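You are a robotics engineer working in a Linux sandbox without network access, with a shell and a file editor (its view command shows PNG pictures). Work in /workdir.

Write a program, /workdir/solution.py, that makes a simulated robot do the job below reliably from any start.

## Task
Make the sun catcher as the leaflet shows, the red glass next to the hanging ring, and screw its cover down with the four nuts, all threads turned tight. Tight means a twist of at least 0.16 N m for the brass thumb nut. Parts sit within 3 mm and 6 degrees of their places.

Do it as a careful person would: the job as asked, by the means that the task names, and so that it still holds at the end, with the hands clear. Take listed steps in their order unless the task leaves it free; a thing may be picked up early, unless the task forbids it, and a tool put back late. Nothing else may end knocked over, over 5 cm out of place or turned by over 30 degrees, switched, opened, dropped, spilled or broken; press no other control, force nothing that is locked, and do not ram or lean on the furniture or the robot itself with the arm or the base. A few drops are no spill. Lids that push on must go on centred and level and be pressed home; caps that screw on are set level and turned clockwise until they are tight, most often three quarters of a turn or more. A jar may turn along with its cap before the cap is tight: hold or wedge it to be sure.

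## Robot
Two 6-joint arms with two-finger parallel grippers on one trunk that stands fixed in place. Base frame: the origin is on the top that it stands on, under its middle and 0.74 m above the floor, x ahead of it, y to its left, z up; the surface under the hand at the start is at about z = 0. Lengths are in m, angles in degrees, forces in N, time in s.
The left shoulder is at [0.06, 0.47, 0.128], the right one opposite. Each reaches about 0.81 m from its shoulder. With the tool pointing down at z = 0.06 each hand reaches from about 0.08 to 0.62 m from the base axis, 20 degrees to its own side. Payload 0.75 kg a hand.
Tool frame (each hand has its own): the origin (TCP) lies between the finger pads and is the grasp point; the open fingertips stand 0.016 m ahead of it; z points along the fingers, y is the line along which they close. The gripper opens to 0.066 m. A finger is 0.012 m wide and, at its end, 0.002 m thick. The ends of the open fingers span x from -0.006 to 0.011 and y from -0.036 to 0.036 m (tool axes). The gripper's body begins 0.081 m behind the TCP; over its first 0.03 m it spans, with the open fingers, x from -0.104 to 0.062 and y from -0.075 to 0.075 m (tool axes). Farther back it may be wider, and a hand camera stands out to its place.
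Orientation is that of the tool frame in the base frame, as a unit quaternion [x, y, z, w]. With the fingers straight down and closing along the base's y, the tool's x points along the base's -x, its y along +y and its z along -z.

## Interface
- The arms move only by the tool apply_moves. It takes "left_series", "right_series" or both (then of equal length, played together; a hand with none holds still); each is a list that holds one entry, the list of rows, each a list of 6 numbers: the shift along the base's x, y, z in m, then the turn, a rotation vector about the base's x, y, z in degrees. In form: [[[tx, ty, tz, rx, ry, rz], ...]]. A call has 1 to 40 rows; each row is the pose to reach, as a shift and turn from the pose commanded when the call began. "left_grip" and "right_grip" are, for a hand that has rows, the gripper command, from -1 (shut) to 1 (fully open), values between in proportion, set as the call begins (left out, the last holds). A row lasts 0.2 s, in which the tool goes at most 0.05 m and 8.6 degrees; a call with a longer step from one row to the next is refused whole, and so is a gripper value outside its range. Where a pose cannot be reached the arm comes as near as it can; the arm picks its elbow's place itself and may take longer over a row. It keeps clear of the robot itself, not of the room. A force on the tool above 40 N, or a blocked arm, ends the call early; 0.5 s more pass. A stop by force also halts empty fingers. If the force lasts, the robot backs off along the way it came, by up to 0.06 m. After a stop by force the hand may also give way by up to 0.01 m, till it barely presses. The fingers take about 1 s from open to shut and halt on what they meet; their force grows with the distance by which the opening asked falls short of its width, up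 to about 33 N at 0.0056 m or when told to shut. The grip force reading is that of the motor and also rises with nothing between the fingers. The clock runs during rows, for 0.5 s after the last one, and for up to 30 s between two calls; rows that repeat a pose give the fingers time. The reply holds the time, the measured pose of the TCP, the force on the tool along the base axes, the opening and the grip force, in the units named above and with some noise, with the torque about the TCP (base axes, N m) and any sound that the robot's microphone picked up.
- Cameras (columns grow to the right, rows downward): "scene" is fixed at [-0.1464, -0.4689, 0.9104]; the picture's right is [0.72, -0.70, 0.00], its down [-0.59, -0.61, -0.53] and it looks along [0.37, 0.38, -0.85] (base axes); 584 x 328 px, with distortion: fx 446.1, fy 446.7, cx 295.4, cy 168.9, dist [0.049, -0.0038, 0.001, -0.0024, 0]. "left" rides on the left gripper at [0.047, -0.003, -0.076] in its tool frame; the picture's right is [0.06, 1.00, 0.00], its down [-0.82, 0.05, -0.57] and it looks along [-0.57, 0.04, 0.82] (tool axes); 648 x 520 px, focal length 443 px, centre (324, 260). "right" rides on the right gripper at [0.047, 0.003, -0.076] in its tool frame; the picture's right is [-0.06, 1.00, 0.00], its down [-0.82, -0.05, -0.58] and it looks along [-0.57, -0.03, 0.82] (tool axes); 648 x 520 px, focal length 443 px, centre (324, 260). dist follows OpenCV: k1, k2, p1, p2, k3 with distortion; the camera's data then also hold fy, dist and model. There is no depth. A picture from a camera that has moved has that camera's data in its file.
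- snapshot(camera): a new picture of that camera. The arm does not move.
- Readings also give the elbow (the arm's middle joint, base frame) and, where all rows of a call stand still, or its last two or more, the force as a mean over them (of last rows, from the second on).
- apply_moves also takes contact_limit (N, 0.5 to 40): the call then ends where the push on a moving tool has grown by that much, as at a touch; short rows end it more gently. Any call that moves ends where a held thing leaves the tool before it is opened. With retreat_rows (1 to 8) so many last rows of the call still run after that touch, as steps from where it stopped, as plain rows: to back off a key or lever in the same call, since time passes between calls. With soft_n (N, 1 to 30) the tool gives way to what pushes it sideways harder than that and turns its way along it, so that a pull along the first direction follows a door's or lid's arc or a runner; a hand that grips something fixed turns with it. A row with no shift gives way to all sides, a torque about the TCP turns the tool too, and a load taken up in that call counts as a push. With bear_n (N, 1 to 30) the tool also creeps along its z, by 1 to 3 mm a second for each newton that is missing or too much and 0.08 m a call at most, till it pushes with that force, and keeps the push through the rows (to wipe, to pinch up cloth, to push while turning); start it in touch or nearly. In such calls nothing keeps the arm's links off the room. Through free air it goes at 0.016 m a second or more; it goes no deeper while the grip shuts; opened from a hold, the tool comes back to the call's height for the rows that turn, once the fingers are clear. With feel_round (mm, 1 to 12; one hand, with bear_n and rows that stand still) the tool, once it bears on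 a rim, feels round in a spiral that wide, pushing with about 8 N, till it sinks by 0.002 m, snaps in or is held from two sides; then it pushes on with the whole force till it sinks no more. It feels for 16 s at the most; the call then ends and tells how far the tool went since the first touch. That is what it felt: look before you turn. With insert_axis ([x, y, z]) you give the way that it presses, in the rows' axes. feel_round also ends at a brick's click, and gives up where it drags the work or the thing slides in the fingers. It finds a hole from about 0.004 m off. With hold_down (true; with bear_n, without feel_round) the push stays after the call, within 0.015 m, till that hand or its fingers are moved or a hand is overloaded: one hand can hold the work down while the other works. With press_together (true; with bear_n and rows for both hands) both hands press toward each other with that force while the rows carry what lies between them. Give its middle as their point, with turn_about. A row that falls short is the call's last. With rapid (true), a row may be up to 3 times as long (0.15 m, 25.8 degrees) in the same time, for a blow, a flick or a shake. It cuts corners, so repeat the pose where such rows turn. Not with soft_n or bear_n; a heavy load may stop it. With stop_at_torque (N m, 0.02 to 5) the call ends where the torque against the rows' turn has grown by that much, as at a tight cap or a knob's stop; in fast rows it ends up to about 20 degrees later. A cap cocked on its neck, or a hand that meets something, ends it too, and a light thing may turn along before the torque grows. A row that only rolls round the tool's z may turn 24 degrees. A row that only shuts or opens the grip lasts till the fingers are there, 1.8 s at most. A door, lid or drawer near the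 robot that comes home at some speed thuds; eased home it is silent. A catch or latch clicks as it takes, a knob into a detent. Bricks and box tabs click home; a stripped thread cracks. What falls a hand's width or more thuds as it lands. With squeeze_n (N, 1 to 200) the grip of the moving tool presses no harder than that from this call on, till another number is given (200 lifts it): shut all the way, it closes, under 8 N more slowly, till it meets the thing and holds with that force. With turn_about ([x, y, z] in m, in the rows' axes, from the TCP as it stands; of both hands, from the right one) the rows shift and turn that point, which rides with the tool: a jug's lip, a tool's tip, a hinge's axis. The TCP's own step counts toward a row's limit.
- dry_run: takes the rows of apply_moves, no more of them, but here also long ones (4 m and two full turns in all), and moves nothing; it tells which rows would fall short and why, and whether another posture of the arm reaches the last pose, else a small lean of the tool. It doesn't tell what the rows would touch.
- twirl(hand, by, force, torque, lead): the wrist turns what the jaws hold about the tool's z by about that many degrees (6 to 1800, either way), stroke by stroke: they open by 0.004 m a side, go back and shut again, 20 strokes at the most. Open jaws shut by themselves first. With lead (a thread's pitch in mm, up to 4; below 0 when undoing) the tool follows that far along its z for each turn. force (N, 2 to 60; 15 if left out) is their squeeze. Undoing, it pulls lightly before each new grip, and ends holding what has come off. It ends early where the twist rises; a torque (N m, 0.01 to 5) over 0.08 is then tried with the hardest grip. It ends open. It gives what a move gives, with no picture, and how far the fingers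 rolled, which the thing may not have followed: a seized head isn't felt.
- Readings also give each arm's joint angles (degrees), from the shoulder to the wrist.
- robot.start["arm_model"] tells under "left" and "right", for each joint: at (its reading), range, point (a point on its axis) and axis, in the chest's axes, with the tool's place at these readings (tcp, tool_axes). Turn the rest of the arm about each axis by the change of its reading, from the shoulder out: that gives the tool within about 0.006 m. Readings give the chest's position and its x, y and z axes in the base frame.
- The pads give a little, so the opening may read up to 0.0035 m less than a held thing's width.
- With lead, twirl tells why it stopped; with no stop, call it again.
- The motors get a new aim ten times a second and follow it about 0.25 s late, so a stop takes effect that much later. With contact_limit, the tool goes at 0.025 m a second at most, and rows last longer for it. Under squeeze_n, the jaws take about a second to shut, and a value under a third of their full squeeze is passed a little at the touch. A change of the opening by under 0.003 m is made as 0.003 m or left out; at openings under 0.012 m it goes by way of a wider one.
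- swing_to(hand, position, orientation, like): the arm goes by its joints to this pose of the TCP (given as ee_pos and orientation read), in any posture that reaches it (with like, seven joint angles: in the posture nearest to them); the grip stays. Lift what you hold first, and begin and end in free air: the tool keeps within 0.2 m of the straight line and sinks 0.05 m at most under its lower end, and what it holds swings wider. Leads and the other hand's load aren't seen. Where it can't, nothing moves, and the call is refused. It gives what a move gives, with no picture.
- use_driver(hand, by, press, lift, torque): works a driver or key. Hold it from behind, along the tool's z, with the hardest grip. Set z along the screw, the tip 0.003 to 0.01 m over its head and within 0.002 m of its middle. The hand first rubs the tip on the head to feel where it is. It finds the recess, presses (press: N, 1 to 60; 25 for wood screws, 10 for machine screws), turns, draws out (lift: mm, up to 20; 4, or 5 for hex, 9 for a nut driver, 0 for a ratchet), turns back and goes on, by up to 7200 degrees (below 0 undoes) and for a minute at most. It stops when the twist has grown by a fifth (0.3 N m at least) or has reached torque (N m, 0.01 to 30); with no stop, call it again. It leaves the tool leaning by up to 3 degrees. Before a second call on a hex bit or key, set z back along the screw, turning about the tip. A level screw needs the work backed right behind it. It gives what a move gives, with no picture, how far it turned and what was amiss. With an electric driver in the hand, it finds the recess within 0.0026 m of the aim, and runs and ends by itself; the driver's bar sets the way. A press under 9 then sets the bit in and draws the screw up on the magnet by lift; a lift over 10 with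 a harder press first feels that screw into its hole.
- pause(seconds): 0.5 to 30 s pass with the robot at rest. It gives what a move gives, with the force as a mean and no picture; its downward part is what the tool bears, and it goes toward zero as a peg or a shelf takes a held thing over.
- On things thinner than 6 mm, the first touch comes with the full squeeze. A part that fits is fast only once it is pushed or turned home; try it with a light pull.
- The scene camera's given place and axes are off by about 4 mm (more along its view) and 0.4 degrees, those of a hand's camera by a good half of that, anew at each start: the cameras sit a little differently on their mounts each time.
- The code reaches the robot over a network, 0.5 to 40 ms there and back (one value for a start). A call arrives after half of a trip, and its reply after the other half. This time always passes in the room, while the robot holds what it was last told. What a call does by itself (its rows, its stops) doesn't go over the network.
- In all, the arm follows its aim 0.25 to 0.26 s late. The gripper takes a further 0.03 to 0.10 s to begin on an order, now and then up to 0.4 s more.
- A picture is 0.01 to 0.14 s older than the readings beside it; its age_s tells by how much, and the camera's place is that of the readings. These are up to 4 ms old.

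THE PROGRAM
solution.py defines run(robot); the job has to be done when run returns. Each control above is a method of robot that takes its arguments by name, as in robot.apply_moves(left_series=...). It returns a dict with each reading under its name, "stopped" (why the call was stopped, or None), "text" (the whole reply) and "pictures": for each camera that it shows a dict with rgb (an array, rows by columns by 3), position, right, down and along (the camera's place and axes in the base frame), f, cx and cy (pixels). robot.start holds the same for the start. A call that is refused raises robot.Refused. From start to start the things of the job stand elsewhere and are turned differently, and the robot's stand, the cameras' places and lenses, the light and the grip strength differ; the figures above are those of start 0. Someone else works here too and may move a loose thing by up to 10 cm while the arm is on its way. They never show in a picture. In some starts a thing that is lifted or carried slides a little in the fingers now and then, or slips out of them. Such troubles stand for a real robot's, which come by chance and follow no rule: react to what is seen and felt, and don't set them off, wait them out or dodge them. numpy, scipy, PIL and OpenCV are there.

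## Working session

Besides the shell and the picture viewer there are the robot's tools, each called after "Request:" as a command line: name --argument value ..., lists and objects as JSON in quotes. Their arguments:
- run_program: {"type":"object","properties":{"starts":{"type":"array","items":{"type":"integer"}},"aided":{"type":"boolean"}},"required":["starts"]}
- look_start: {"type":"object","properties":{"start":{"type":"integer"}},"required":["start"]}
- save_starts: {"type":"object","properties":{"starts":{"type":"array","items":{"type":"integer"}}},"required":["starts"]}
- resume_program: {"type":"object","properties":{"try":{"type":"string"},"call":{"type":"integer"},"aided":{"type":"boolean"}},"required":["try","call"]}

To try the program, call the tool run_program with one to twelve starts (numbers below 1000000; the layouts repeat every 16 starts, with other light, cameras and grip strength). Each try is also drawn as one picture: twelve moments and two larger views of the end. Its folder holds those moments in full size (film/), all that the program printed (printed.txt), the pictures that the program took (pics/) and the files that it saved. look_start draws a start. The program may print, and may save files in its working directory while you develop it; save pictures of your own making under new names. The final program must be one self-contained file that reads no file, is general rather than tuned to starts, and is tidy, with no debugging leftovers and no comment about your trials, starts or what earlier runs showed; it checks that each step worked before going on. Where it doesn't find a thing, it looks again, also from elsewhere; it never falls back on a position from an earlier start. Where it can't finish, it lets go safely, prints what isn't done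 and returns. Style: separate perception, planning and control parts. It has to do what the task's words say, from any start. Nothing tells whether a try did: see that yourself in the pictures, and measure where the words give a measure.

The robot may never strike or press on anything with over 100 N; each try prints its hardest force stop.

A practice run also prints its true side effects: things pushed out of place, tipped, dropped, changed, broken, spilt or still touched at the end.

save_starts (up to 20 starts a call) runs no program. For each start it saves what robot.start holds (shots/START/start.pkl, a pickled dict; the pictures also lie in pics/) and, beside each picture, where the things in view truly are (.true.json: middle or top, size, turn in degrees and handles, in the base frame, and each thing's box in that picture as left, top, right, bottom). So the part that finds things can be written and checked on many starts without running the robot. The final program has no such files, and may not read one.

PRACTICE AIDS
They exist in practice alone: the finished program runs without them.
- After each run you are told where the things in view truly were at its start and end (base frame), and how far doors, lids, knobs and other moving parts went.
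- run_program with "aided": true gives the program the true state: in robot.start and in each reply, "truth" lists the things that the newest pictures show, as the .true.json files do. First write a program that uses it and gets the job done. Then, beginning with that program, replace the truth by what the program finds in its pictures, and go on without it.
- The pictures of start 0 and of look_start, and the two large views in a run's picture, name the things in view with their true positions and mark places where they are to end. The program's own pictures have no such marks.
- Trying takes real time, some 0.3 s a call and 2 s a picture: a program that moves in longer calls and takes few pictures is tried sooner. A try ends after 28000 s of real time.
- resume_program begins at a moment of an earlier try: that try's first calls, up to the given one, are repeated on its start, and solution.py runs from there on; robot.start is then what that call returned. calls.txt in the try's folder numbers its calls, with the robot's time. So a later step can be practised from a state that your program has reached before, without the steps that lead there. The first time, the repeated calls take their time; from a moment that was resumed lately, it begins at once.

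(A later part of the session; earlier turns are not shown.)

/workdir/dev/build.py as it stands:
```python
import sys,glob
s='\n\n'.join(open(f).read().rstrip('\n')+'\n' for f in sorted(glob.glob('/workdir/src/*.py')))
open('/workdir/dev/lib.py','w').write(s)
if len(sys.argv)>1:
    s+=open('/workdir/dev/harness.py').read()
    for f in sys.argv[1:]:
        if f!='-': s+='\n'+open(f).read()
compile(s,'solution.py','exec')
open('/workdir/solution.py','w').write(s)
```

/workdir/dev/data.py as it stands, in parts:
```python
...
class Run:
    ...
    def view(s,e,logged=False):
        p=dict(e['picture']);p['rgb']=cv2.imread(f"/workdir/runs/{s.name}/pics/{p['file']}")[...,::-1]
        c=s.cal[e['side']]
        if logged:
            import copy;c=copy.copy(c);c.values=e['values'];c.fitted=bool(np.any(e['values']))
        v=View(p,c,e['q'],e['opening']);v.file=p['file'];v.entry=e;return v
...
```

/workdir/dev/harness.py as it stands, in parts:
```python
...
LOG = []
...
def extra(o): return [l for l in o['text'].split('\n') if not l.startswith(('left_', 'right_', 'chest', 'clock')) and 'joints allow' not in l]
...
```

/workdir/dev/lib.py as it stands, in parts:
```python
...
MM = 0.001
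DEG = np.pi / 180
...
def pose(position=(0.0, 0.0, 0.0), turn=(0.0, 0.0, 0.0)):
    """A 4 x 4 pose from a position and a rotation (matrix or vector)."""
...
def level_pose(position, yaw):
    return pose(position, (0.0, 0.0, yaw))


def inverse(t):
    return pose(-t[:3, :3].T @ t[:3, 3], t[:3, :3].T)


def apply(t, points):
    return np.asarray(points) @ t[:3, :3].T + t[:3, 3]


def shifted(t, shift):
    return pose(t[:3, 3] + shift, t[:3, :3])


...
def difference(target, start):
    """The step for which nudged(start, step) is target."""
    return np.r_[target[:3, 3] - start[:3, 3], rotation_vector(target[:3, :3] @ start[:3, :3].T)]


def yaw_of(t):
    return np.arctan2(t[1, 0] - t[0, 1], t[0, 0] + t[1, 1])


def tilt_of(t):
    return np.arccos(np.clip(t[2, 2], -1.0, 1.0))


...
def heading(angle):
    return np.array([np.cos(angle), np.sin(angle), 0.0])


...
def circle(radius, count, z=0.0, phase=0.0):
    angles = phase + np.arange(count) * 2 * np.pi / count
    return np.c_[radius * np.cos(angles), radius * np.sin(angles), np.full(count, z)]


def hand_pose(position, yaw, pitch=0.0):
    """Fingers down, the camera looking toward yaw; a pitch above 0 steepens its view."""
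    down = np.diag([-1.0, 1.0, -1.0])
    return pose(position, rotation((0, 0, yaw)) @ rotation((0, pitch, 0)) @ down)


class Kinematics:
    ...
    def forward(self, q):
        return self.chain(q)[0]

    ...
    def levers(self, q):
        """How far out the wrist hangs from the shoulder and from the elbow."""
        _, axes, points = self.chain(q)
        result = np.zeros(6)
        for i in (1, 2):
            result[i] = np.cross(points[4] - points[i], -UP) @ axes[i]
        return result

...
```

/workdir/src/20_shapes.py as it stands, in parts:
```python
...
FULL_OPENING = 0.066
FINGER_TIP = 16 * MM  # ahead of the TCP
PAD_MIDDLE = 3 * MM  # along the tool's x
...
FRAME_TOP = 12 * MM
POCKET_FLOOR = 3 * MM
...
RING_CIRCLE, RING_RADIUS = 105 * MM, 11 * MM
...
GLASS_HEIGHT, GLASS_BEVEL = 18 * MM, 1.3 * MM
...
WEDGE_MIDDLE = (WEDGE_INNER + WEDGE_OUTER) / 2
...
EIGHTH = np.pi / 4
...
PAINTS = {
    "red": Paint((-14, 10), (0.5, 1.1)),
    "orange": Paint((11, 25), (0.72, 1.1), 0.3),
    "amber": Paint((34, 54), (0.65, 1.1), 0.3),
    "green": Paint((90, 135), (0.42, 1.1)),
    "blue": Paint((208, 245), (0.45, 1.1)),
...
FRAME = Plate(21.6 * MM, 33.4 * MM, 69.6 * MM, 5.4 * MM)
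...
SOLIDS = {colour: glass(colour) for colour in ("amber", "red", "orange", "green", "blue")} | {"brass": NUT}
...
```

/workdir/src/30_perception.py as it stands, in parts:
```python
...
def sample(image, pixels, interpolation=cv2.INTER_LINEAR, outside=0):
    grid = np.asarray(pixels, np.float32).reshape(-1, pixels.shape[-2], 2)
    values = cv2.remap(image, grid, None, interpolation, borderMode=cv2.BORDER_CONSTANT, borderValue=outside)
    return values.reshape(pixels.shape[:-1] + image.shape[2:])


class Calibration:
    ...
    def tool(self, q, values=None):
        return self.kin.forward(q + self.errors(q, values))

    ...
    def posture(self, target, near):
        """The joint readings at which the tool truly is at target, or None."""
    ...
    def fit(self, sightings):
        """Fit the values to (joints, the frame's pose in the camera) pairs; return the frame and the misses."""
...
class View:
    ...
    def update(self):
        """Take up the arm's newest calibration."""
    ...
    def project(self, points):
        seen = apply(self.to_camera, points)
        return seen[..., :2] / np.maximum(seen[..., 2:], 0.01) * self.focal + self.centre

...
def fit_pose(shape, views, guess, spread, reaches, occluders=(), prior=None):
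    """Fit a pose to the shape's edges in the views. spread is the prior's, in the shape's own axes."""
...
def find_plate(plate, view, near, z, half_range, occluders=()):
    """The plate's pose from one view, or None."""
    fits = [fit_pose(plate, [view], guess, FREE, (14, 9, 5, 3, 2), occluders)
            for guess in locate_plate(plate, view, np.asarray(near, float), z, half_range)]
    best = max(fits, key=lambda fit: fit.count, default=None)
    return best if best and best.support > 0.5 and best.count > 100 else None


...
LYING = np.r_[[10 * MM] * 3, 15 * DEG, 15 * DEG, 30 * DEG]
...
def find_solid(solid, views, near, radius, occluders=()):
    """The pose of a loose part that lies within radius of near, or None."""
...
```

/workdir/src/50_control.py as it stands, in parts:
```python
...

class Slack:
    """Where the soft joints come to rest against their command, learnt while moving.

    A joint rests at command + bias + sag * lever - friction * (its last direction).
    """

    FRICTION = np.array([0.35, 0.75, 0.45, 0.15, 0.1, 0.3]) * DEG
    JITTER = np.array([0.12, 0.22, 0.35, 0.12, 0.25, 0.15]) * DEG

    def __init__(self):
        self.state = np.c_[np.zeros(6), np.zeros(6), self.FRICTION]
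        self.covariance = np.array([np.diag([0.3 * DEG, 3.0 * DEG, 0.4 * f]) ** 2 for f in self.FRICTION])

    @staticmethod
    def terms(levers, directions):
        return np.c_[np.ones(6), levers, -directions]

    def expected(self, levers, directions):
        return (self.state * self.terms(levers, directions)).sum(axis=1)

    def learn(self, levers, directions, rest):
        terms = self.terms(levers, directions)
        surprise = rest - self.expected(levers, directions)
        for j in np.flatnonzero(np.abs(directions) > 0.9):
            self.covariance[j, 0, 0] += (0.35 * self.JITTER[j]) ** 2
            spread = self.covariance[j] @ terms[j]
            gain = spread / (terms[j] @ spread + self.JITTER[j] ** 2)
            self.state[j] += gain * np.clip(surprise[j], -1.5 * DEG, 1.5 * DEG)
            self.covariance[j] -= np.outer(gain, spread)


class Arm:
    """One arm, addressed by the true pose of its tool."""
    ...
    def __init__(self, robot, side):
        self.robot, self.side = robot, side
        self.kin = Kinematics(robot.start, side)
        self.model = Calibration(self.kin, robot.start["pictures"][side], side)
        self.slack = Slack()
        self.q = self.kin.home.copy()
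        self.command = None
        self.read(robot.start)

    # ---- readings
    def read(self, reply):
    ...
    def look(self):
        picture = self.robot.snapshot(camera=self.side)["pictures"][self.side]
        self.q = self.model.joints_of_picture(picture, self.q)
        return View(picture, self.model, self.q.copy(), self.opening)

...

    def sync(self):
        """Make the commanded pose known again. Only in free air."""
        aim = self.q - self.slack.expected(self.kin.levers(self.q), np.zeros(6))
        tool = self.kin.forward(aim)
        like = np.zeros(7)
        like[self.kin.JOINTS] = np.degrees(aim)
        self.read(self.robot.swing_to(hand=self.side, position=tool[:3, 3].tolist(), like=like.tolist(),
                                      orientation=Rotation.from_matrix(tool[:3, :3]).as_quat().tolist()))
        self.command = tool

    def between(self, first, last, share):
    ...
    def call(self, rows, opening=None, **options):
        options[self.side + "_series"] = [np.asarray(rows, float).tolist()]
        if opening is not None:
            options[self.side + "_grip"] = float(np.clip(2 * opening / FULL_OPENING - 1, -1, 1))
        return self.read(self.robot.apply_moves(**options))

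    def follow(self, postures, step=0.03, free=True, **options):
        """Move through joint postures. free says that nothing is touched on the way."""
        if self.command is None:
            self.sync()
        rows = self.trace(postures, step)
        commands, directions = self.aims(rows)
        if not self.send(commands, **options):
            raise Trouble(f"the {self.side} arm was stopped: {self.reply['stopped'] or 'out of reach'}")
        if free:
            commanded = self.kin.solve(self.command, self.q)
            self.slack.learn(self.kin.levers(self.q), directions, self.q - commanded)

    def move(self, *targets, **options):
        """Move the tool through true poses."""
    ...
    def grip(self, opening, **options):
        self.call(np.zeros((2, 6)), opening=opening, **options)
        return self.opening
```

View /workdir/dev/a.png

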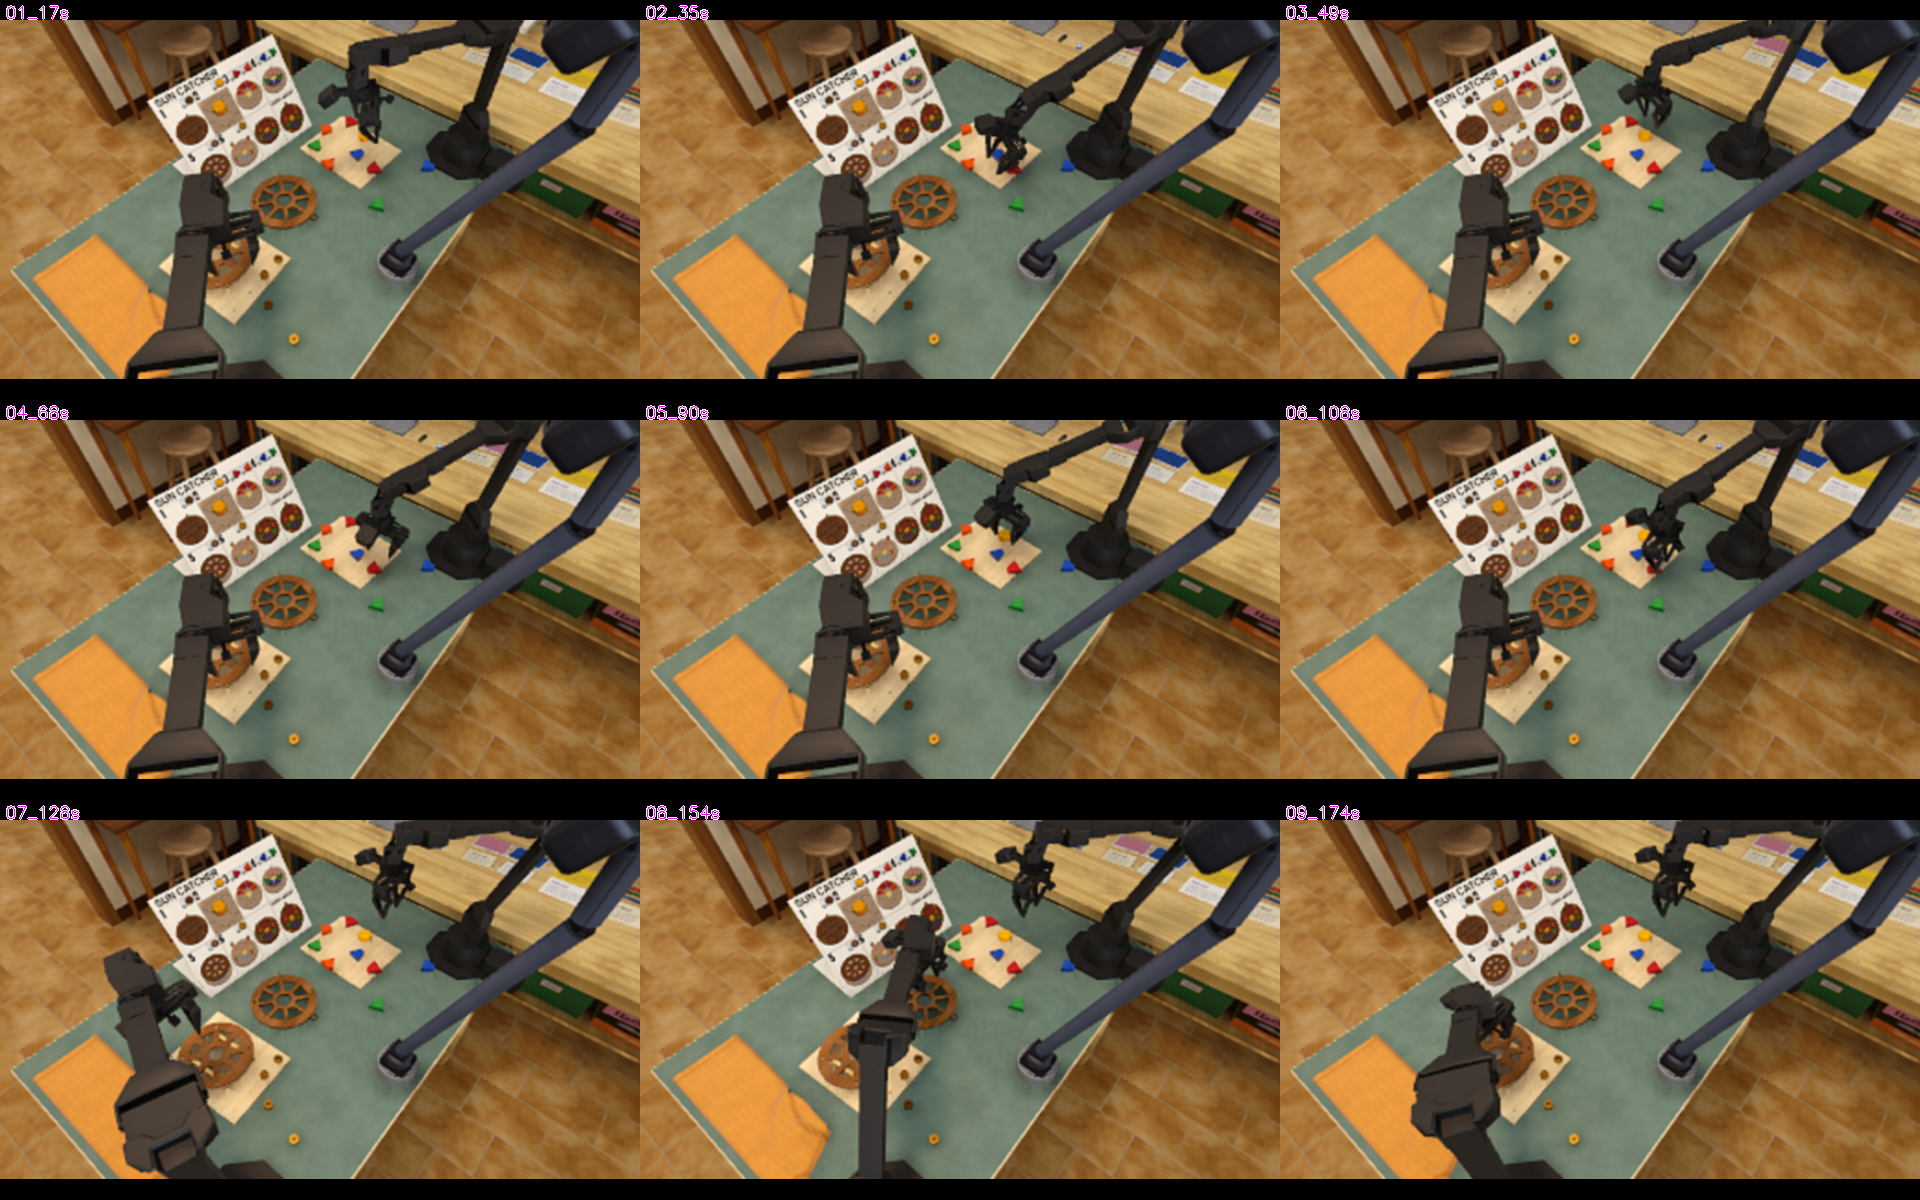

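```bash
cd /workdir; python - <<'E'
s=open('src/50_control.py').read()
a=s.index('class Slack');b=s.index('    def expected')
s=s[:a]+'''class Slack:
    """Where the soft joints come to rest against their command, learnt while moving.

    A joint rests at command + bias + sag * lever, less a friction against its last
    direction that grows with the lever.
    """

    SAG = np.array([0.0, 2.3, 1.7, 0.0, 0.0, 0.0]) * DEG
    FRICTION = np.array([0.3, 0.05, 0.1, 0.08, 0.08, 0.2]) * DEG
    LOADED_FRICTION = np.array([0.0, 1.2, 1.1, 0.0, 0.0, 0.0]) * DEG
    JITTER = np.array([0.14, 0.25, 0.28, 0.13, 0.23, 0.23]) * DEG

    def __init__(self):
        self.state = np.c_[np.zeros(6), self.SAG, self.FRICTION, self.LOADED_FRICTION]
        self.covariance = np.array([np.diag([0.2, 1.5, 0.1, 0.5]) ** 2 * DEG ** 2] * 6)

    @staticmethod
    def terms(levers, directions):
        return np.c_[np.ones(6), levers, -directions, -directions * np.abs(levers)]

'''+s[b:]
s=s.replace("(0.35 * self.JITTER[j]) ** 2","(0.2 * self.JITTER[j]) ** 2")
s=s.replace("""        self.command = None
        self.read(robot.start)""","""        self.read(robot.start)
        self.lose_track()""")
s=s.replace('''    def sync(self):''','''    def lose_track(self):
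        """The robot has changed the commanded pose by itself: go on from a guess at it."""
        self.command = self.kin.forward(self.q - self.slack.expected(self.kin.levers(self.q), np.zeros(6)))
        self.synced = False

    def sync(self):''')
s=s.replace("        self.command = tool\n","        self.command, self.synced = tool, True\n")
s=s.replace("                self.command = None\n","                self.lose_track()\n")
s=s.replace("        if self.command is None:\n            self.sync()","        if free and not self.synced:\n            self.sync()")
open('src/50_control.py','w').write(s)
E
cat >> src/30_perception.py <<'E'


def ring_evidence(view, frame):
    """For each of the eight spokes, how much a brass ring shows at its end."""
    likeness = PAINTS["brass"].likeness(view.hsv).astype(np.float32)
    evidence = np.zeros(8)
    for k in range(8):
        middle = heading(k * EIGHTH) * RING_CIRCLE
        band, eye = (view.project(apply(frame, middle + circle(r, 24, -3 * MM)))[None] for r in (9.3 * MM, 5 * MM))
        free = sample(view.fingers, band, cv2.INTER_NEAREST, 1) == 0
        evidence[k] = np.mean(free * (sample(likeness, band) - sample(likeness, eye)))
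    return evidence


def in_eighths(place, like):
    """A plate's pose, turned by whole eighths to the yaw nearest to that of like."""
    return place @ level_pose((0, 0, 0), np.round((yaw_of(like) - yaw_of(place)) / EIGHTH) * EIGHTH)
E
cat > dev/proto.py <<'E'
U=np.array([1e3]*3+[1/DEG]*3)
TRUTH={}
def see(a,tag):
    a.tag=tag;v=a.look()
    for t in LOG[-1]['truth'] or []: TRUTH[(t['name'],tuple(t['centre']))]=t
    return v
def azimuth(a,p): return np.arctan2(p[1]-a.kin.shoulder[1],p[0]-a.kin.shoulder[0])
def calibrate(a,F):
    sg=1 if a.side=='left' else -1;az=azimuth(a,F);S=[];V=[];first=None
    for dy,z,back,pitch in((0,.22,.12,0),(-70,.10,.01,0),(70,.10,.01,0),(0,.09,.0,0),(0,.10,.2,-25),(0,.15,.03,10),(130*sg,.12,.02,10)):
        yaw=az+dy*DEG
        try: a.move(hand_pose(np.r_[F[:2],z]-back*heading(yaw),yaw,pitch*DEG))
        except Trouble as e: print(e);continue
        v=see(a,'cal');f=find_plate(FRAME,v,F,FRAME_TOP,.06)
        if f is None: print('no frame');continue
        first=f.place if first is None else first
        S.append((v.q,v.to_camera@in_eighths(f.place,first)));V.append(v)
    fr,m=a.model.fit(S)
    for v in V: v.update()
    ev=sum(ring_evidence(v,fr) for v in V);print(a.side,'cal miss',m,'ring',ev)
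    return fr@level_pose((0,0,0),ev.argmax()*EIGHTH)
SLOTS=[('amber',None),('red',.5),('red',-.5),('orange',1.5),('orange',-1.5),('blue',3.5),('blue',-3.5),('green',2.5),('green',-2.5)]
def slot_pose(k):
    z=POCKET_FLOOR+GLASS_HEIGHT/2-FRAME_TOP
    return level_pose((0,0,z),EIGHTH/2) if k is None else level_pose(heading(k*EIGHTH)*WEDGE_MIDDLE+[0,0,z],k*EIGHTH)
def grip_on(turn,depth,height=GLASS_HEIGHT,x=PAD_MIDDLE):
    return hand_pose((0,0,height/2-depth+FINGER_TIP),turn)@pose((-x,0,0))
def joints_cost(a,T):
    q=a.model.posture(T,a.q);return 1e3 if q is None else abs(q[5])
def pick(a,kind,c,goal,depth=.008):
    solid=SOLIDS[kind];az=azimuth(a,c);V=[]
    for dy,z in((-30,.10),(30,.085)):
        yaw=az+dy*DEG+(np.pi*.6 if c[0]>.4 else 0)
        a.move(hand_pose(np.r_[c[:2],z]-.015*heading(yaw),yaw),opening=FULL_OPENING);V.append(see(a,'close'))
    f=find_solid(solid,V,np.r_[c[:2],.012],.04)
    print(kind,'found',f.position*1e3,'tilt %.0f sup %.2f'%(tilt_of(f.place)/DEG,f.support))
    opts=[]
    for turn in(np.arange(8)*EIGHTH if kind=='amber' else(np.pi/2,-np.pi/2)):
        G=grip_on(turn,depth);T=f.place@G
        opts.append((max(joints_cost(a,T),joints_cost(a,goal@G) if kind!='amber' else 0)+(3*max(0,-T[0,0]) if c[0]>.4 else 0),turn))
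    G=grip_on(min(opts)[1],depth);T=f.place@G;width=.042 if kind=='amber' else .035
    a.move(shifted(T,[0,0,.05]),T@pose((0,0,-.016)),opening=width+.016)
    v=see(a,'pre');f2=fit_pose(solid,[v],f.place,np.r_[[2*MM]*3,[2*DEG]*3],(10,6,3,2))
    print('  pre',difference(f2.place,f.place)*U,'sup %.2f'%f2.support,'arm',difference(a.tool,T@pose((0,0,-.016)))*U)
    T=f2.place@G
    a.move(T,step=.01);print('  at',apply(inverse(T),a.tool[:3,3])*1e3)
    a.grip(0.0);print('  opening %.1f force %.1f'%(a.opening*1e3,a.reply[a.side+'_grip_force']))
    H=inverse(a.tool)@f2.place
    a.move(shifted(a.tool,[0,0,.045]),step=.015)
    return G
def held(a,v,solid,H,wide=False):
    f=fit_pose(solid,[v],v.tool@H,np.r_[1*MM,3*MM,3*MM,5*DEG,3*DEG,3*DEG],(14,9,5,3,2) if wide else (6,3,2))
    return inverse(v.tool)@f.place,f
E
cat > dev/x_ins.py <<'E'
def experiment(robot):
    L=Arm(robot,'left');R=Arm(robot,'right');a=R
    for t in robot.start['truth']: TRUTH[(t['name'],tuple(t['centre']))]=t
    L.move(hand_pose([.25,.32,.2],0))
    for p in((.3,-.28),(.15,-.22)):
        a.move(hand_pose([*p,.22],-.3 if p[0]>.2 else -2,.2));see(a,'survey')
    F=np.array([t for k,t in TRUTH.items() if 'frame' in k[0]][0]['centre'])
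    fr=calibrate(a,F)
    pieces=[t for k,t in TRUTH.items() if 'glass ' in k[0] and 'board' not in k[0]];placed=[]
    for kind,k in SLOTS[:5]:
        t=[t for t in pieces if t['name'].startswith(kind)][0];pieces.remove(t);solid=SOLIDS[kind]
        goal=fr@slot_pose(k)
        G=pick(a,kind,np.array(t['centre']),goal)
        v=see(a,'held');H,f=held(a,v,solid,inverse(G),True);print('  held',difference(H,inverse(G))*U,'sup %.2f vis %.2f'%(f.support,f.in_sight),'sd',np.sqrt(np.diag(f.covariance))*U)
        S=slot_pose(k)
        if k is None: S=min((S@level_pose((0,0,0),i*EIGHTH) for i in range(8)),key=lambda S:joints_cost(a,fr@S@inverse(H)))
        over=lambda h:shifted(fr@S,[0,0,h])@inverse(H)
        a.move(shifted(a.tool,[0,0,max(0,over(.055)[2,3]-a.tool[2,3])]),over(.055),over(.026))
        for h in(.013,.011,None):
            v=see(a,'hover');H,f=held(a,v,solid,H)
            occ=[apply(v.tool@H,solid.corners)]+[apply(fr@P,s.corners) for s,P in placed]
            ff=fit_pose(FRAME,[v],fr,np.r_[[5*MM]*3,[1*DEG]*2,3*DEG],(10,6,3,2),occ);fr=ff.place
            print('  hover',difference(v.tool@H,fr@S)*U,'sup %.2f %.2f n %d'%(f.support,ff.support,ff.count))
            if h: a.move(over(h),step=.01)
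        f0=fr
        r=a.call(np.zeros((3,6)),bear_n=6,feel_round=4);a.lose_track();print('  feel',extra(r),a.force,'t %.0f'%r['clock'])
        v=see(a,'felt');H2,f=held(a,v,solid,H,True);occ[0]=apply(v.tool@H2,solid.corners)
        fr=fit_pose(FRAME,[v],fr,np.r_[[5*MM]*3,[1*DEG]*2,3*DEG],(16,10,6,3,2),occ).place
        print('  after',difference(v.tool@H2,fr@S)*U,'slip',difference(H2,H)*U,'frame',difference(fr,f0)*U)
        a.grip(a.opening+.008)
        a.call([[0,0,.004*i,0,0,0] for i in(1,3,6,10,14)]);a.lose_track()
        v=see(a,'placed');f=fit_pose(solid,[v],fr@S,LYING,(12,8,5,3,2));placed.append((solid,S))
        fr=fit_pose(FRAME,[v],fr,np.r_[[5*MM]*3,[1*DEG]*2,3*DEG],(10,6,3,2),[apply(fr@P,s.corners) for s,P in placed]).place
        print('  placed',difference(f.place,fr@S)*U,'sup %.2f'%f.support)
        a.move(shifted(a.tool,[0,0,.02]))
E
python dev/build.py dev/proto.py dev/x_ins.py
```

```text
(no output)
```

Request:
run_program --starts '[1,3]' --aided true

```text
start 1: the program ran to its end; ended at 6 s after 5 calls; force stops 0; side effects: none; picture: runs/010_start1/film.png
truly, at the start (base frame, m): round pocket frame middle [0.355, 0.02, 0.02], turned 95.0 degrees; amber glass sun middle [0.337, -0.334, 0.017], turned -83.0 degrees; orange glass wedge middle [0.346, -0.163, 0.017], turned -34.0 degrees; red glass wedge middle [0.416, -0.359, 0.017], turned 152.0 degrees; red glass wedge middle [0.233, -0.233, 0.017], turned -114.0 degrees; orange glass wedge middle [0.45, -0.279, 0.017], turned 40.0 degrees; green glass wedge middle [0.148, -0.138, 0.009], turned 110.0 degrees; blue glass wedge middle [0.303, -0.255, 0.017], turned 75.0 degrees; blue glass wedge middle [0.11, -0.353, 0.009], turned 15.0 degrees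; green glass wedge middle [0.428, -0.199, 0.017], turned -17.0 degrees; fretted cover middle [0.375, 0.262, 0.023], turned -86.0 degrees; brass thumb nut middle [0.08, 0.295, 0.007], turned 163.0 degrees; brass thumb nut middle [0.182, 0.273, 0.007], turned -105.0 degrees; brass thumb nut middle [0.241, 0.226, 0.015], turned -86.0 degrees; brass thumb nut middle [0.245, 0.172, 0.015], turned -86.0 degrees; slab glass board middle [0.341, -0.264, 0.004], turned -93.0 degrees
truly, at the end (base frame, m): round pocket frame middle [0.355, 0.02, 0.02], turned 95.0 degrees; amber glass sun middle [0.337, -0.334, 0.017], turned -83.0 degrees; orange glass wedge middle [0.346, -0.163, 0.017], turned -34.0 degrees; red glass wedge middle [0.416, -0.359, 0.017], turned 152.0 degrees; red glass wedge middle [0.233, -0.233, 0.017], turned -114.0 degrees; orange glass wedge middle [0.45, -0.279, 0.017], turned 40.0 degrees; green glass wedge middle [0.148, -0.138, 0.009], turned 110.0 degrees; blue glass wedge middle [0.303, -0.255, 0.017], turned 75.0 degrees; blue glass wedge middle [0.11, -0.353, 0.009], turned 15.0 degrees; green glass wedge middle [0.428, -0.199, 0.017], turned -17.0 degrees; fretted cover middle [0.375, 0.262, 0.023], turned -86.0 degrees; brass thumb nut middle [0.08, 0.295, 0.007], turned 163.0 degrees; brass thumb nut middle [0.182, 0.273, 0.007], turned -105.0 degrees; brass thumb nut middle [0.241, 0.226, 0.015], turned -86.0 degrees; brass thumb nut middle [0.245, 0.172, 0.015], turned -86.0 degrees; slab glass board middle [0.341, -0.264, 0.004], turned -93.0 degrees
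Traceback (most recent call last):
  File "solution.py", line 907, in run
    (globals().get('experiment') or _plain_run)(r)
    ~~~~~~~~~~~~~~~~~~~~~~~~~~~~~~~~~~~~~~~~~~~^^^
  File "solution.py", line 972, in experiment
    a.move(hand_pose([*p,.22],-.3 if p[0]>.2 else -2,.2));see(a,'survey')
    ~~~~~~^^^^^^^^^^^^^^^^^^^^^^^^^^^^^^^^^^^^^^^^^^^^^^^
  File "solution.py", line 853, in move
    raise Trouble(f"the {self.side} arm cannot reach {np.round(target[:3, 3], 3)}")
<run_path>.Trouble: the right arm cannot reach [ 0.15 -0.22  0.22]

start 3: the program ran to its end; ended at 6 s after 5 calls; force stops 0; side effects: none; picture: runs/010_start3/film.png
truly, at the start (base frame, m): round pocket frame middle [0.296, 0.014, 0.02], turned 75.0 degrees; amber glass sun middle [0.287, -0.37, 0.014], turned -134.0 degrees; orange glass wedge middle [0.426, -0.273, 0.013], turned 9.0 degrees; red glass wedge middle [0.395, -0.368, 0.013], turned 158.0 degrees; red glass wedge middle [-0.001, -0.159, 0.009], turned 107.0 degrees; orange glass wedge middle [0.369, -0.25, 0.017], turned -2.0 degrees; green glass wedge middle [0.101, -0.17, 0.009], turned 150.0 degrees; blue glass wedge middle [0.307, -0.237, 0.017], turned 13.0 degrees; blue glass wedge middle [0.158, -0.342, 0.017], turned -152.0 degrees; green glass wedge middle [0.424, -0.171, 0.013], turned -104.0 degrees; fretted cover middle [0.313, 0.26, 0.023], turned -90.0 degrees; brass thumb nut middle [0.125, 0.31, 0.007], turned 103.0 degrees; brass thumb nut middle [0.031, 0.214, 0.007], turned -59.0 degrees; brass thumb nut middle [0.025, 0.167, 0.007], turned 148.0 degrees; sun catcher leaflet middle [0.565, -0.025, 0.133], turned -88.0 degrees; slab glass board middle [0.285, -0.25, 0.004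], turned -90.0 degrees
truly, at the end (base frame, m): round pocket frame middle [0.296, 0.014, 0.02], turned 75.0 degrees; amber glass sun middle [0.287, -0.37, 0.014], turned -134.0 degrees; orange glass wedge middle [0.426, -0.273, 0.013], turned 9.0 degrees; red glass wedge middle [0.395, -0.368, 0.013], turned 158.0 degrees; red glass wedge middle [-0.001, -0.159, 0.009], turned 107.0 degrees; orange glass wedge middle [0.369, -0.25, 0.017], turned -2.0 degrees; green glass wedge middle [0.101, -0.17, 0.009], turned 150.0 degrees; blue glass wedge middle [0.307, -0.237, 0.017], turned 13.0 degrees; blue glass wedge middle [0.158, -0.342, 0.017], turned -152.0 degrees; green glass wedge middle [0.424, -0.171, 0.013], turned -104.0 degrees; fretted cover middle [0.313, 0.26, 0.023], turned -90.0 degrees; brass thumb nut middle [0.172, 0.394, 0.007], turned -2.0 degrees; brass thumb nut middle [0.125, 0.31, 0.007], turned 103.0 degrees; brass thumb nut middle [0.031, 0.214, 0.007], turned -59.0 degrees; brass thumb nut middle [0.025, 0.167, 0.007], turned 148.0 degrees; fretwork board middle [0.285, 0.26, 0.01], turned -90.0 degrees
Traceback (most recent call last):
  File "solution.py", line 907, in run
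    (globals().get('experiment') or _plain_run)(r)
    ~~~~~~~~~~~~~~~~~~~~~~~~~~~~~~~~~~~~~~~~~~~^^^
  File "solution.py", line 972, in experiment
    a.move(hand_pose([*p,.22],-.3 if p[0]>.2 else -2,.2));see(a,'survey')
    ~~~~~~^^^^^^^^^^^^^^^^^^^^^^^^^^^^^^^^^^^^^^^^^^^^^^^
  File "solution.py", line 853, in move
    raise Trouble(f"the {self.side} arm cannot reach {np.round(target[:3, 3], 3)}")
<run_path>.Trouble: the right arm cannot reach [ 0.15 -0.22  0.22]
```

```bash
cd /workdir; sed -i 's/else -2,.2))/else 1.9,.2))/; s/(.15,-.22)):/(.12,-.26)):/' dev/x_ins.py; python - <<'E'
s=open('/workdir/dev/x_ins.py').read()
s=s.replace("    fr=calibrate(a,F)\n","    r=robot.dry_run(right_series=[[[0,0,-.02,0,0,0],[-.03,-.13,-.12,0,0,0],[1,0,0,0,0,0]]]);print({k:v for k,v in r.items() if not k.startswith(('left','right','chest','truth'))})\n    r=robot.dry_run(right_series=[[[0,0,-.02,0,0,0]]]);print(r['text'])\n    fr=calibrate(a,F)\n")
open('/workdir/dev/x_ins.py','w').write(s)
s=open('/workdir/dev/proto.py').read()
s=s.replace("yaw=az+dy*DEG+(np.pi*.6 if c[0]>.4 else 0)","yaw=az+dy*DEG+(np.pi*.55 if c[0]>.4 else 0)")
open('/workdir/dev/proto.py','w').write(s)
E
python dev/build.py dev/proto.py dev/x_ins.py
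```

```text
(no output)
```

Request:
run_program --starts '[1,3]' --aided true

```text
start 1: the program ran to its end; ended at 210 s after 123 calls; force stops 0; side effects: sunc pane3 is still touched; picture: runs/011_start1/film.png
truly, at the start (base frame, m): round pocket frame middle [0.355, 0.02, 0.02], turned 95.0 degrees; amber glass sun middle [0.337, -0.334, 0.017], turned -83.0 degrees; orange glass wedge middle [0.346, -0.163, 0.017], turned -34.0 degrees; red glass wedge middle [0.416, -0.359, 0.017], turned 152.0 degrees; red glass wedge middle [0.233, -0.233, 0.017], turned -114.0 degrees; orange glass wedge middle [0.45, -0.279, 0.017], turned 40.0 degrees; green glass wedge middle [0.148, -0.138, 0.009], turned 110.0 degrees; blue glass wedge middle [0.303, -0.255, 0.017], turned 75.0 degrees; blue glass wedge middle [0.11, -0.353, 0.009], turned 15.0 degrees; green glass wedge middle [0.428, -0.199, 0.017], turned -17.0 degrees; fretted cover middle [0.375, 0.262, 0.023], turned -86.0 degrees; brass thumb nut middle [0.08, 0.295, 0.007], turned 163.0 degrees; brass thumb nut middle [0.182, 0.273, 0.007], turned -105.0 degrees; brass thumb nut middle [0.241, 0.226, 0.015], turned -86.0 degrees; brass thumb nut middle [0.245, 0.172, 0.015], turned -86.0 degrees; slab glass board middle [0.341, -0.264, 0.004], turned -93.0 degrees
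truly, at the end (base frame, m): round pocket frame middle [0.359, 0.024, 0.02], turned 91.0 degrees; amber glass sun middle [0.37, 0.024, 0.012], turned -66.0 degrees; orange glass wedge middle [0.351, -0.024, 0.012], turned -112.0 degrees; red glass wedge middle [0.323, 0.003, 0.012], turned -156.0 degrees; red glass wedge middle [0.322, 0.043, 0.012], turned 158.0 degrees; orange glass wedge middle [0.451, -0.278, 0.061], turned 40.0 degrees; green glass wedge middle [0.148, -0.138, 0.009], turned 110.0 degrees; blue glass wedge middle [0.303, -0.255, 0.017], turned 75.0 degrees; blue glass wedge middle [0.11, -0.353, 0.009], turned 15.0 degrees; green glass wedge middle [0.428, -0.199, 0.017], turned -17.0 degrees; fretted cover middle [0.375, 0.262, 0.023], turned -86.0 degrees; brass thumb nut middle [0.08, 0.295, 0.007], turned 163.0 degrees; brass thumb nut middle [0.182, 0.273, 0.007], turned -105.0 degrees; brass thumb nut middle [0.241, 0.226, 0.015], turned -86.0 degrees; brass thumb nut middle [0.245, 0.172, 0.015], turned -86.0 degrees; slab glass board middle [0.341, -0.264, 0.004], turned -93.0 degrees
 -0.65  4.38 -0.16 -0.65] sup 0.86
red found [ 229.11 -225.56   15.91] tilt 1 sup 0.94
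  pre [-0.13 -0.17  0.5   0.6   1.51 -0.08] sup 0.97 arm [ 0.42  0.39  1.22  0.15 -0.13 -0.39]
  at [-0.71  0.24 -0.44]
  opening 33.9 force 33.5
  held [-0.47  0.12  0.13  0.9  -0.64  0.19] sup 0.94 vis 0.77 sd [0.03 0.04 0.09 0.19 0.4  0.11]
  hover [ 2.09  0.76 39.79  1.05 -2.72 -0.09] sup 0.75 0.94 n 286
  hover [ 0.5   0.06 10.65 -0.04  2.98  0.67] sup 0.81 0.80 n 198
  hover [-0.69  0.81  1.27  2.17 -1.62 -0.7 ] sup 0.89 0.95 n 237
  feel ['the right tool went since the first touch: [0.0008, 0.0003, 0.0001]'] [0.84 1.8  8.25] t 153
  after [-0.22  1.38 -1.3   2.9  -1.68 -1.33] slip [ 0.42 -0.05 -0.41 -0.71  1.35 -0.56] frame [ 1.03  0.66 -0.17  0.02  0.03  0.05]
  placed [ 0.06  0.68 -0.37  2.18 -2.71 -1.06] sup 0.93
orange found [ 340.5  -153.57   17.08] tilt 1 sup 0.99
  pre [-0.14  0.2  -0.16 -0.23 -0.24 -0.07] sup 0.98 arm [-0.67 -0.3   0.2  -0.07 -0.3  -0.11]
  at [ 0.9  -0.23 -0.25]
  opening 33.9 force 33.0
  held [-1.86  0.29  1.26 -6.82 -2.61 -2.51] sup 0.92 vis 0.79 sd [0.03 0.04 0.09 0.24 0.51 0.17]
  hover [-0.6  -0.24 28.05 -0.58  2.58 -0.03] sup 0.67 0.91 n 180
  hover [ 0.9  -0.94  9.02 -0.47  0.42  0.03] sup 0.65 0.92 n 189
  hover [-0.34 -0.23  8.87 -1.03  0.69 -0.65] sup 0.66 0.78 n 145
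  feel ['the right tool went since the first touch: [0.0007, 0.0019, -0.0057]'] [0.54 1.4  7.97] t 192
  after [ 2.24 -1.36 -1.66 -3.52  2.06 -0.97] slip [-2.03 -1.27  1.99  4.79  0.92  1.71] frame [ 2.72  1.49 -0.13 -0.19 -0.2  -2.5 ]
  placed [ 2.44 -2.35 -4.81 -0.87  0.8  -0.28] sup 0.86
orange found [ 446.82 -266.76   15.33] tilt 1 sup 0.94
  pre [-0.22  0.12  0.3  -4.3  -4.7  -0.82] sup 0.76 arm [-0.64 -0.06  1.34 -0.19 -0.07  0.06]
  at [-0.62 -0.48 -1.33]
  opening 33.9 force 33.3
  held [ 0.2  -0.46  0.63  0.54 -5.86 -0.68] sup 0.96 vis 0.78 sd [0.03 0.03 0.08 0.2  0.42 0.1 ]
Traceback (most recent call last):
  File "solution.py", line 907, in run
    (globals().get('experiment') or _plain_run)(r)
    ~~~~~~~~~~~~~~~~~~~~~~~~~~~~~~~~~~~~~~~~~~~^^^
  File "solution.py", line 986, in experiment
    a.move(shifted(a.tool,[0,0,max(0,over(.055)[2,3]-a.tool[2,3])]),over(.055),over(.026))
    ~~~~~~^^^^^^^^^^^^^^^^^^^^^^^^^^^^^^^^^^^^^^^^^^^^^^^^^^^^^^^^^^^^^^^^^^^^^^^^^^^^^^^^
  File "solution.py", line 853, in move
    raise Trouble(f"the {self.side} arm cannot reach {np.round(target[:3, 3], 3)}")
<run_path>.Trouble: the right arm cannot reach [0.33 0.08 0.09]

start 3: the program ran to its end; ended at 212 s after 138 calls; force stops 0; side effects: none; picture: runs/011_start3/film.png
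truly, at the start (base frame, m): round pocket frame middle [0.296, 0.014, 0.02], turned 75.0 degrees; amber glass sun middle [0.287, -0.37, 0.014], turned -134.0 degrees; orange glass wedge middle [0.426, -0.273, 0.013], turned 9.0 degrees; red glass wedge middle [0.395, -0.368, 0.013], turned 158.0 degrees; red glass wedge middle [-0.001, -0.159, 0.009], turned 107.0 degrees; orange glass wedge middle [0.369, -0.25, 0.017], turned -2.0 degrees; green glass wedge middle [0.101, -0.17, 0.009], turned 150.0 degrees; blue glass wedge middle [0.307, -0.237, 0.017], turned 13.0 degrees; blue glass wedge middle [0.158, -0.342, 0.017], turned -152.0 degrees; green glass wedge middle [0.424, -0.171, 0.013], turned -104.0 degrees; fretted cover middle [0.313, 0.26, 0.023], turned -90.0 degrees; brass thumb nut middle [0.125, 0.31, 0.007], turned 103.0 degrees; brass thumb nut middle [0.031, 0.214, 0.007], turned -59.0 degrees; brass thumb nut middle [0.025, 0.167, 0.007], turned 148.0 degrees; sun catcher leaflet middle [0.565, -0.025, 0.133], turned -88.0 degrees; slab glass board middle [0.285, -0.25, 0.004], turned -90.0 degrees
truly, at the end (base frame, m): round pocket frame middle [0.294, 0.006, 0.02], turned 78.0 degrees; amber glass sun middle [0.305, 0.004, 0.012], turned -79.0 degrees; orange glass wedge middle [0.275, -0.04, 0.012], turned -124.0 degrees; red glass wedge middle [0.254, -0.006, 0.012], turned -169.0 degrees; red glass wedge middle [0.262, 0.032, 0.012], turned 146.0 degrees; orange glass wedge middle [0.295, 0.055, 0.012], turned 101.0 degrees; green glass wedge middle [0.101, -0.17, 0.009], turned 150.0 degrees; blue glass wedge middle [0.307, -0.237, 0.017], turned 13.0 degrees; blue glass wedge middle [0.158, -0.342, 0.017], turned -152.0 degrees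; green glass wedge middle [0.424, -0.171, 0.013], turned -104.0 degrees; fretted cover middle [0.313, 0.26, 0.023], turned -90.0 degrees; brass thumb nut middle [0.172, 0.394, 0.007], turned -2.0 degrees; brass thumb nut middle [0.125, 0.31, 0.007], turned 103.0 degrees; brass thumb nut middle [0.031, 0.214, 0.007], turned -59.0 degrees; brass thumb nut middle [0.025, 0.167, 0.007], turned 148.0 degrees; fretwork board middle [0.285, 0.26, 0.01], turned -90.0 degrees
-0.06 -0.   -0.03]
  at [0.73 0.3  0.28]
  opening 33.8 force 33.0
  held [-0.71  0.17 -0.76  0.21 -0.73  0.41] sup 0.94 vis 0.77 sd [0.03 0.05 0.1  0.17 0.36 0.11]
  hover [ 0.7  -1.81 29.13 -0.34 -0.09 -0.26] sup 0.76 0.95 n 319
  hover [ 0.85 -1.34 10.76  0.09  0.62 -0.04] sup 0.89 0.93 n 236
  hover [ 0.54  0.28 10.38  0.14  0.44  0.01] sup 0.86 0.87 n 227
  feel ['the right tool went since the first touch: [-0.0016, -0.008, -0.0077]', 'stopped in row 3 (right hand): it sank and bears again, or is held from two sides; the commanded pose is now the measured one'] [0.18 0.03 7.78] t 132
  after [ 0.91  1.08 -0.52  2.56 -2.69 -1.27] slip [-1.15  0.29  2.16  1.17 -3.07  0.57] frame [ 0.   -3.72 -0.48 -0.05 -0.    1.12]
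  placed [ 0.74  0.22 -0.41  1.99 -2.53 -0.49] sup 0.89
orange found [ 428.88 -279.95   13.5 ] tilt 15 sup 0.98
  pre [-0.51  0.39 -1.66 -6.36 -1.29  0.63] sup 0.84 arm [-0.09  0.01  0.11 -0.12  0.12  0.29]
  at [-1.49 -0.01 -0.93]
  opening 33.8 force 33.5
  held [ 1.1  -0.43  0.33  4.31  0.7   1.7 ] sup 0.74 vis 0.78 sd [0.04 0.05 0.1  0.19 0.36 0.11]
  hover [-1.02 -2.31 29.64  0.54  0.25 -0.13] sup 0.92 0.94 n 260
  hover [ 0.83 -1.9   9.72 -0.16  0.03 -0.28] sup 0.93 0.94 n 216
  hover [ 0.51 -0.32 12.07 -0.15  0.09 -0.22] sup 0.92 0.95 n 239
  feel ['the right tool went since the first touch: [-0.0039, -0.007, -0.0089]', 'stopped in row 3 (right hand): it sank and bears again, or is held from two sides; the commanded pose is now the measured one'] [ 1.13 -0.7   8.1 ] t 168
  after [-0.43 -0.82  2.95  0.43 -2.12 -1.26] slip [-0.92 -0.26  1.34 -0.85 -2.05 -0.86] frame [-2.61 -3.18 -0.71  0.2  -0.42  2.08]
  placed [-0.38  0.07  1.21 -0.25 -9.51  0.96] sup 0.89
orange found [ 372.64 -255.7    13.88] tilt 3 sup 0.89
  pre [-0.83  1.02  0.23 -5.83  0.83 -1.35] sup 0.84 arm [-0.04 -0.12  0.33  0.03 -0.15  0.03]
  at [ 0.24  0.11 -0.3 ]
  opening 34.0 force 32.6
  held [ 1.09  0.03 -2.55 -3.   -7.66 -1.29] sup 0.93 vis 0.77 sd [0.03 0.03 0.07 0.26 0.57 0.13]
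  hover [-1.58  0.35 28.55  0.07  0.2  -0.1 ] sup 0.98 0.87 n 210
  hover [-1.13 -0.26 11.51 -0.59  0.11  0.05] sup 0.98 0.81 n 196
  hover [-0.27 -0.36  8.38  0.08  0.35 -0.37] sup 0.97 0.89 n 185
  feel ['the right tool went since the first touch: [0.0018, 0.0013, -0.0033]'] [-0.35  0.44  8.07] t 208
  after [ 0.54  0.48  4.7  -2.29  3.18  0.68] slip [-0.51 -0.01  0.33 -2.37 -4.25 -0.82] frame [ 2.42  4.41 -0.68  0.22  0.24 -0.68]
  placed [ 0.65  0.97  0.34  0.41  1.87 -0.16] sup 0.99
```

```bash
cd /workdir; cat runs/011_start1/printed.txt | head -40; echo; head -22 runs/011_start3/printed.txt
```

```text
{'stopped': None, 'text': "right hand would fall short: row 2, 3 (row 2: the arm would meet the robot's body; short by 0.016 m and 0.0 degrees; no clear posture reaches the last pose from here)", 'pictures': {}}
every row is in reach
the right arm cannot reach [ 0.34 -0.01  0.15]
right cal miss [1.14 0.72 1.11 1.14 1.35 0.68] ring [ 0.11 -0.17  0.24 -0.2   2.54  0.45  0.05 -0.15]
amber found [ 335.48 -324.85   15.93] tilt 0 sup 0.90
  pre [-0.04 -0.07  0.37 -0.26 -0.08  0.02] sup 0.93 arm [-0.33  0.43  1.2   0.13 -0.11  0.  ]
  at [ 0.32  0.26 -0.54]
  opening 41.0 force 32.7
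  held [-1.07 -0.76 -0.67 -7.15 -0.83 -2.27] sup 0.80 vis 0.79 sd [0.03 0.03 0.07 0.18 0.13 0.15]
  hover [-1.75  3.11 40.08  1.02  0.01  0.56] sup 0.72 0.93 n 536
  hover [ 1.38 -1.45  9.66 -0.2   0.28 -0.19] sup 0.82 0.93 n 557
  hover [ 1.35 -1.02  8.13 -0.14 -0.18 -0.48] sup 0.84 0.93 n 556
  feel ['the right tool went since the first touch: [-0.0026, -0.0011, -0.0038]'] [1.01 2.64 8.17] t 69
  after [-0.05  0.78  1.75  4.06 -5.14  0.47] slip [-1.28  0.68  2.31  3.48 -3.25  1.62] frame [-0.94 -0.44  0.1   0.03 -0.02 -1.95]
  placed [ 0.5   0.71 -0.8   2.59 -1.29  0.26] sup 0.82
red found [ 414.53 -348.02   15.83] tilt 1 sup 0.92
  pre [ 0.5   0.01  0.16  0.02 -0.2  -0.01] sup 0.85 arm [ 0.01 -0.27  0.51 -0.15 -0.11  0.06]
  at [ 0.33  0.06 -0.69]
  opening 33.9 force 33.4
  held [-0.42  0.08 -0.01  0.85 -0.88 -0.34] sup 0.92 vis 0.77 sd [0.03 0.04 0.09 0.18 0.39 0.11]
  hover [-2.13 -0.24 25.98 -0.48 -0.2   0.42] sup 0.85 0.97 n 351
  hover [ 1.16 -1.21 12.55 -0.61  0.93 -0.02] sup 0.87 0.94 n 300
  hover [ 0.8  -1.24  8.16 -0.68 -0.01 -0.2 ] sup 0.92 0.96 n 336
  feel ['the right tool went since the first touch: [0.0003, -0.0001, -0.0002]'] [-0.09 -0.26  7.99] t 111
  after [-0.84  1.82 -2.5   7.32 -0.72 -1.3 ] slip [-1.46  0.2   2.06  3.06 -6.15  1.16] frame [0.51 0.02 0.25 0.03 0.01 0.28]
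  placed [ 0.15  1.01 -0.65  4.38 -0.16 -0.65] sup 0.86
red found [ 229.11 -225.56   15.91] tilt 1 sup 0.94
  pre [-0.13 -0.17  0.5   0.6   1.51 -0.08] sup 0.97 arm [ 0.42  0.39  1.22  0.15 -0.13 -0.39]
  at [-0.71  0.24 -0.44]
  opening 33.9 force 33.5
  held [-0.47  0.12  0.13  0.9  -0.64  0.19] sup 0.94 vis 0.77 sd [0.03 0.04 0.09 0.19 0.4  0.11]
  hover [ 2.09  0.76 39.79  1.05 -2.72 -0.09] sup 0.75 0.94 n 286
  hover [ 0.5   0.06 10.65 -0.04  2.98  0.67] sup 0.81 0.80 n 198
  hover [-0.69  0.81  1.27  2.17 -1.62 -0.7 ] sup 0.89 0.95 n 237
  feel ['the right tool went since the first touch: [0.0008, 0.0003, 0.0001]'] [0.84 1.8  8.25] t 153
  after [-0.22  1.38 -1.3   2.9  -1.68 -1.33] slip [ 0.42 -0.05 -0.41 -0.71  1.35 -0.56] frame [ 1.03  0.66 -0.17  0.02  0.03  0.05]
  placed [ 0.06  0.68 -0.37  2.18 -2.71 -1.06] sup 0.93
orange found [ 340.5  -153.57   17.08] tilt 1 sup 0.99
  pre [-0.14  0.2  -0.16 -0.23 -0.24 -0.07] sup 0.98 arm [-0.67 -0.3   0.2  -0.07 -0.3  -0.11]
  at [ 0.9  -0.23 -0.25]

{'stopped': None, 'text': "right hand would fall short: row 2, 3 (row 2: the arm would meet the robot's body; short by 0.016 m and 0.0 degrees; no clear posture reaches the last pose from here)", 'pictures': {}}
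every row is in reach
right cal miss [1.7  0.86 1.7  0.92 0.58 1.31 0.75] ring [ 0.27  0.01 -0.1   3.35  0.03  0.01 -0.21  0.11]
amber found [ 287.83 -374.95   13.66] tilt 14 sup 0.95
  pre [ 0.68  0.46 -1.31  0.03  0.2  -0.45] sup 0.96 arm [-0.3  -0.24  0.82 -0.07 -0.18  0.23]
  at [ 0.62 -0.18  0.59]
  opening 41.0 force 33.0
  held [-0.66 -0.07 -2.07  0.39  0.11  0.32] sup 0.96 vis 0.77 sd [0.03 0.02 0.07 0.13 0.09 0.14]
  hover [-3.37  0.63 26.62  0.44  1.16  0.42] sup 0.85 0.95 n 567
  hover [-0.   -0.94  8.8  -0.45  0.16 -0.11] sup 0.89 0.94 n 595
  hover [-0.07 -0.75  7.7  -0.27  0.21 -0.05] sup 0.93 0.95 n 597
  feel ['the right tool went since the first touch: [-0.0003, -0.0017, -0.0058]', 'stopped in row 3 (right hand): it sank and bears again, or is held from two sides; the commanded pose is now the measured one'] [2.12 3.84 6.08] t 60
  after [ 1.37  1.23 -0.98 10.76  2.97  2.4 ] slip [-2.12  0.03  3.24 -8.42 -5.1  -1.99] frame [ 0.45 -0.27 -0.55 -0.14 -0.21 -0.02]
  placed [ 0.49  0.22 -1.04  3.92 -0.01  0.35] sup 0.77
red found [ 396.43 -374.81   12.01] tilt 20 sup 0.97
  pre [ 1.54  1.69 -3.37  1.14 -0.78 -0.5 ] sup 0.90 arm [ 0.2  -0.09 -0.23 -0.26  0.14  0.07]
  at [ 1.49 -0.85 -0.17]
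  opening 33.8 force 32.8
  held [-1.4   0.24 -3.3   0.08  0.13  0.51] sup 0.72 vis 0.76 sd [0.03 0.04 0.1  0.17 0.33 0.11]
  hover [-2.65  0.08 28.84 -0.41  0.49  0.27] sup 0.81 0.95 n 356
  hover [ 0.23 -0.47 11.83  0.15  0.26 -0.26] sup 0.87 0.85 n 307
  hover [ 1.44 -1.    9.72 -0.29  0.4  -0.11] sup 0.91 0.95 n 318
```

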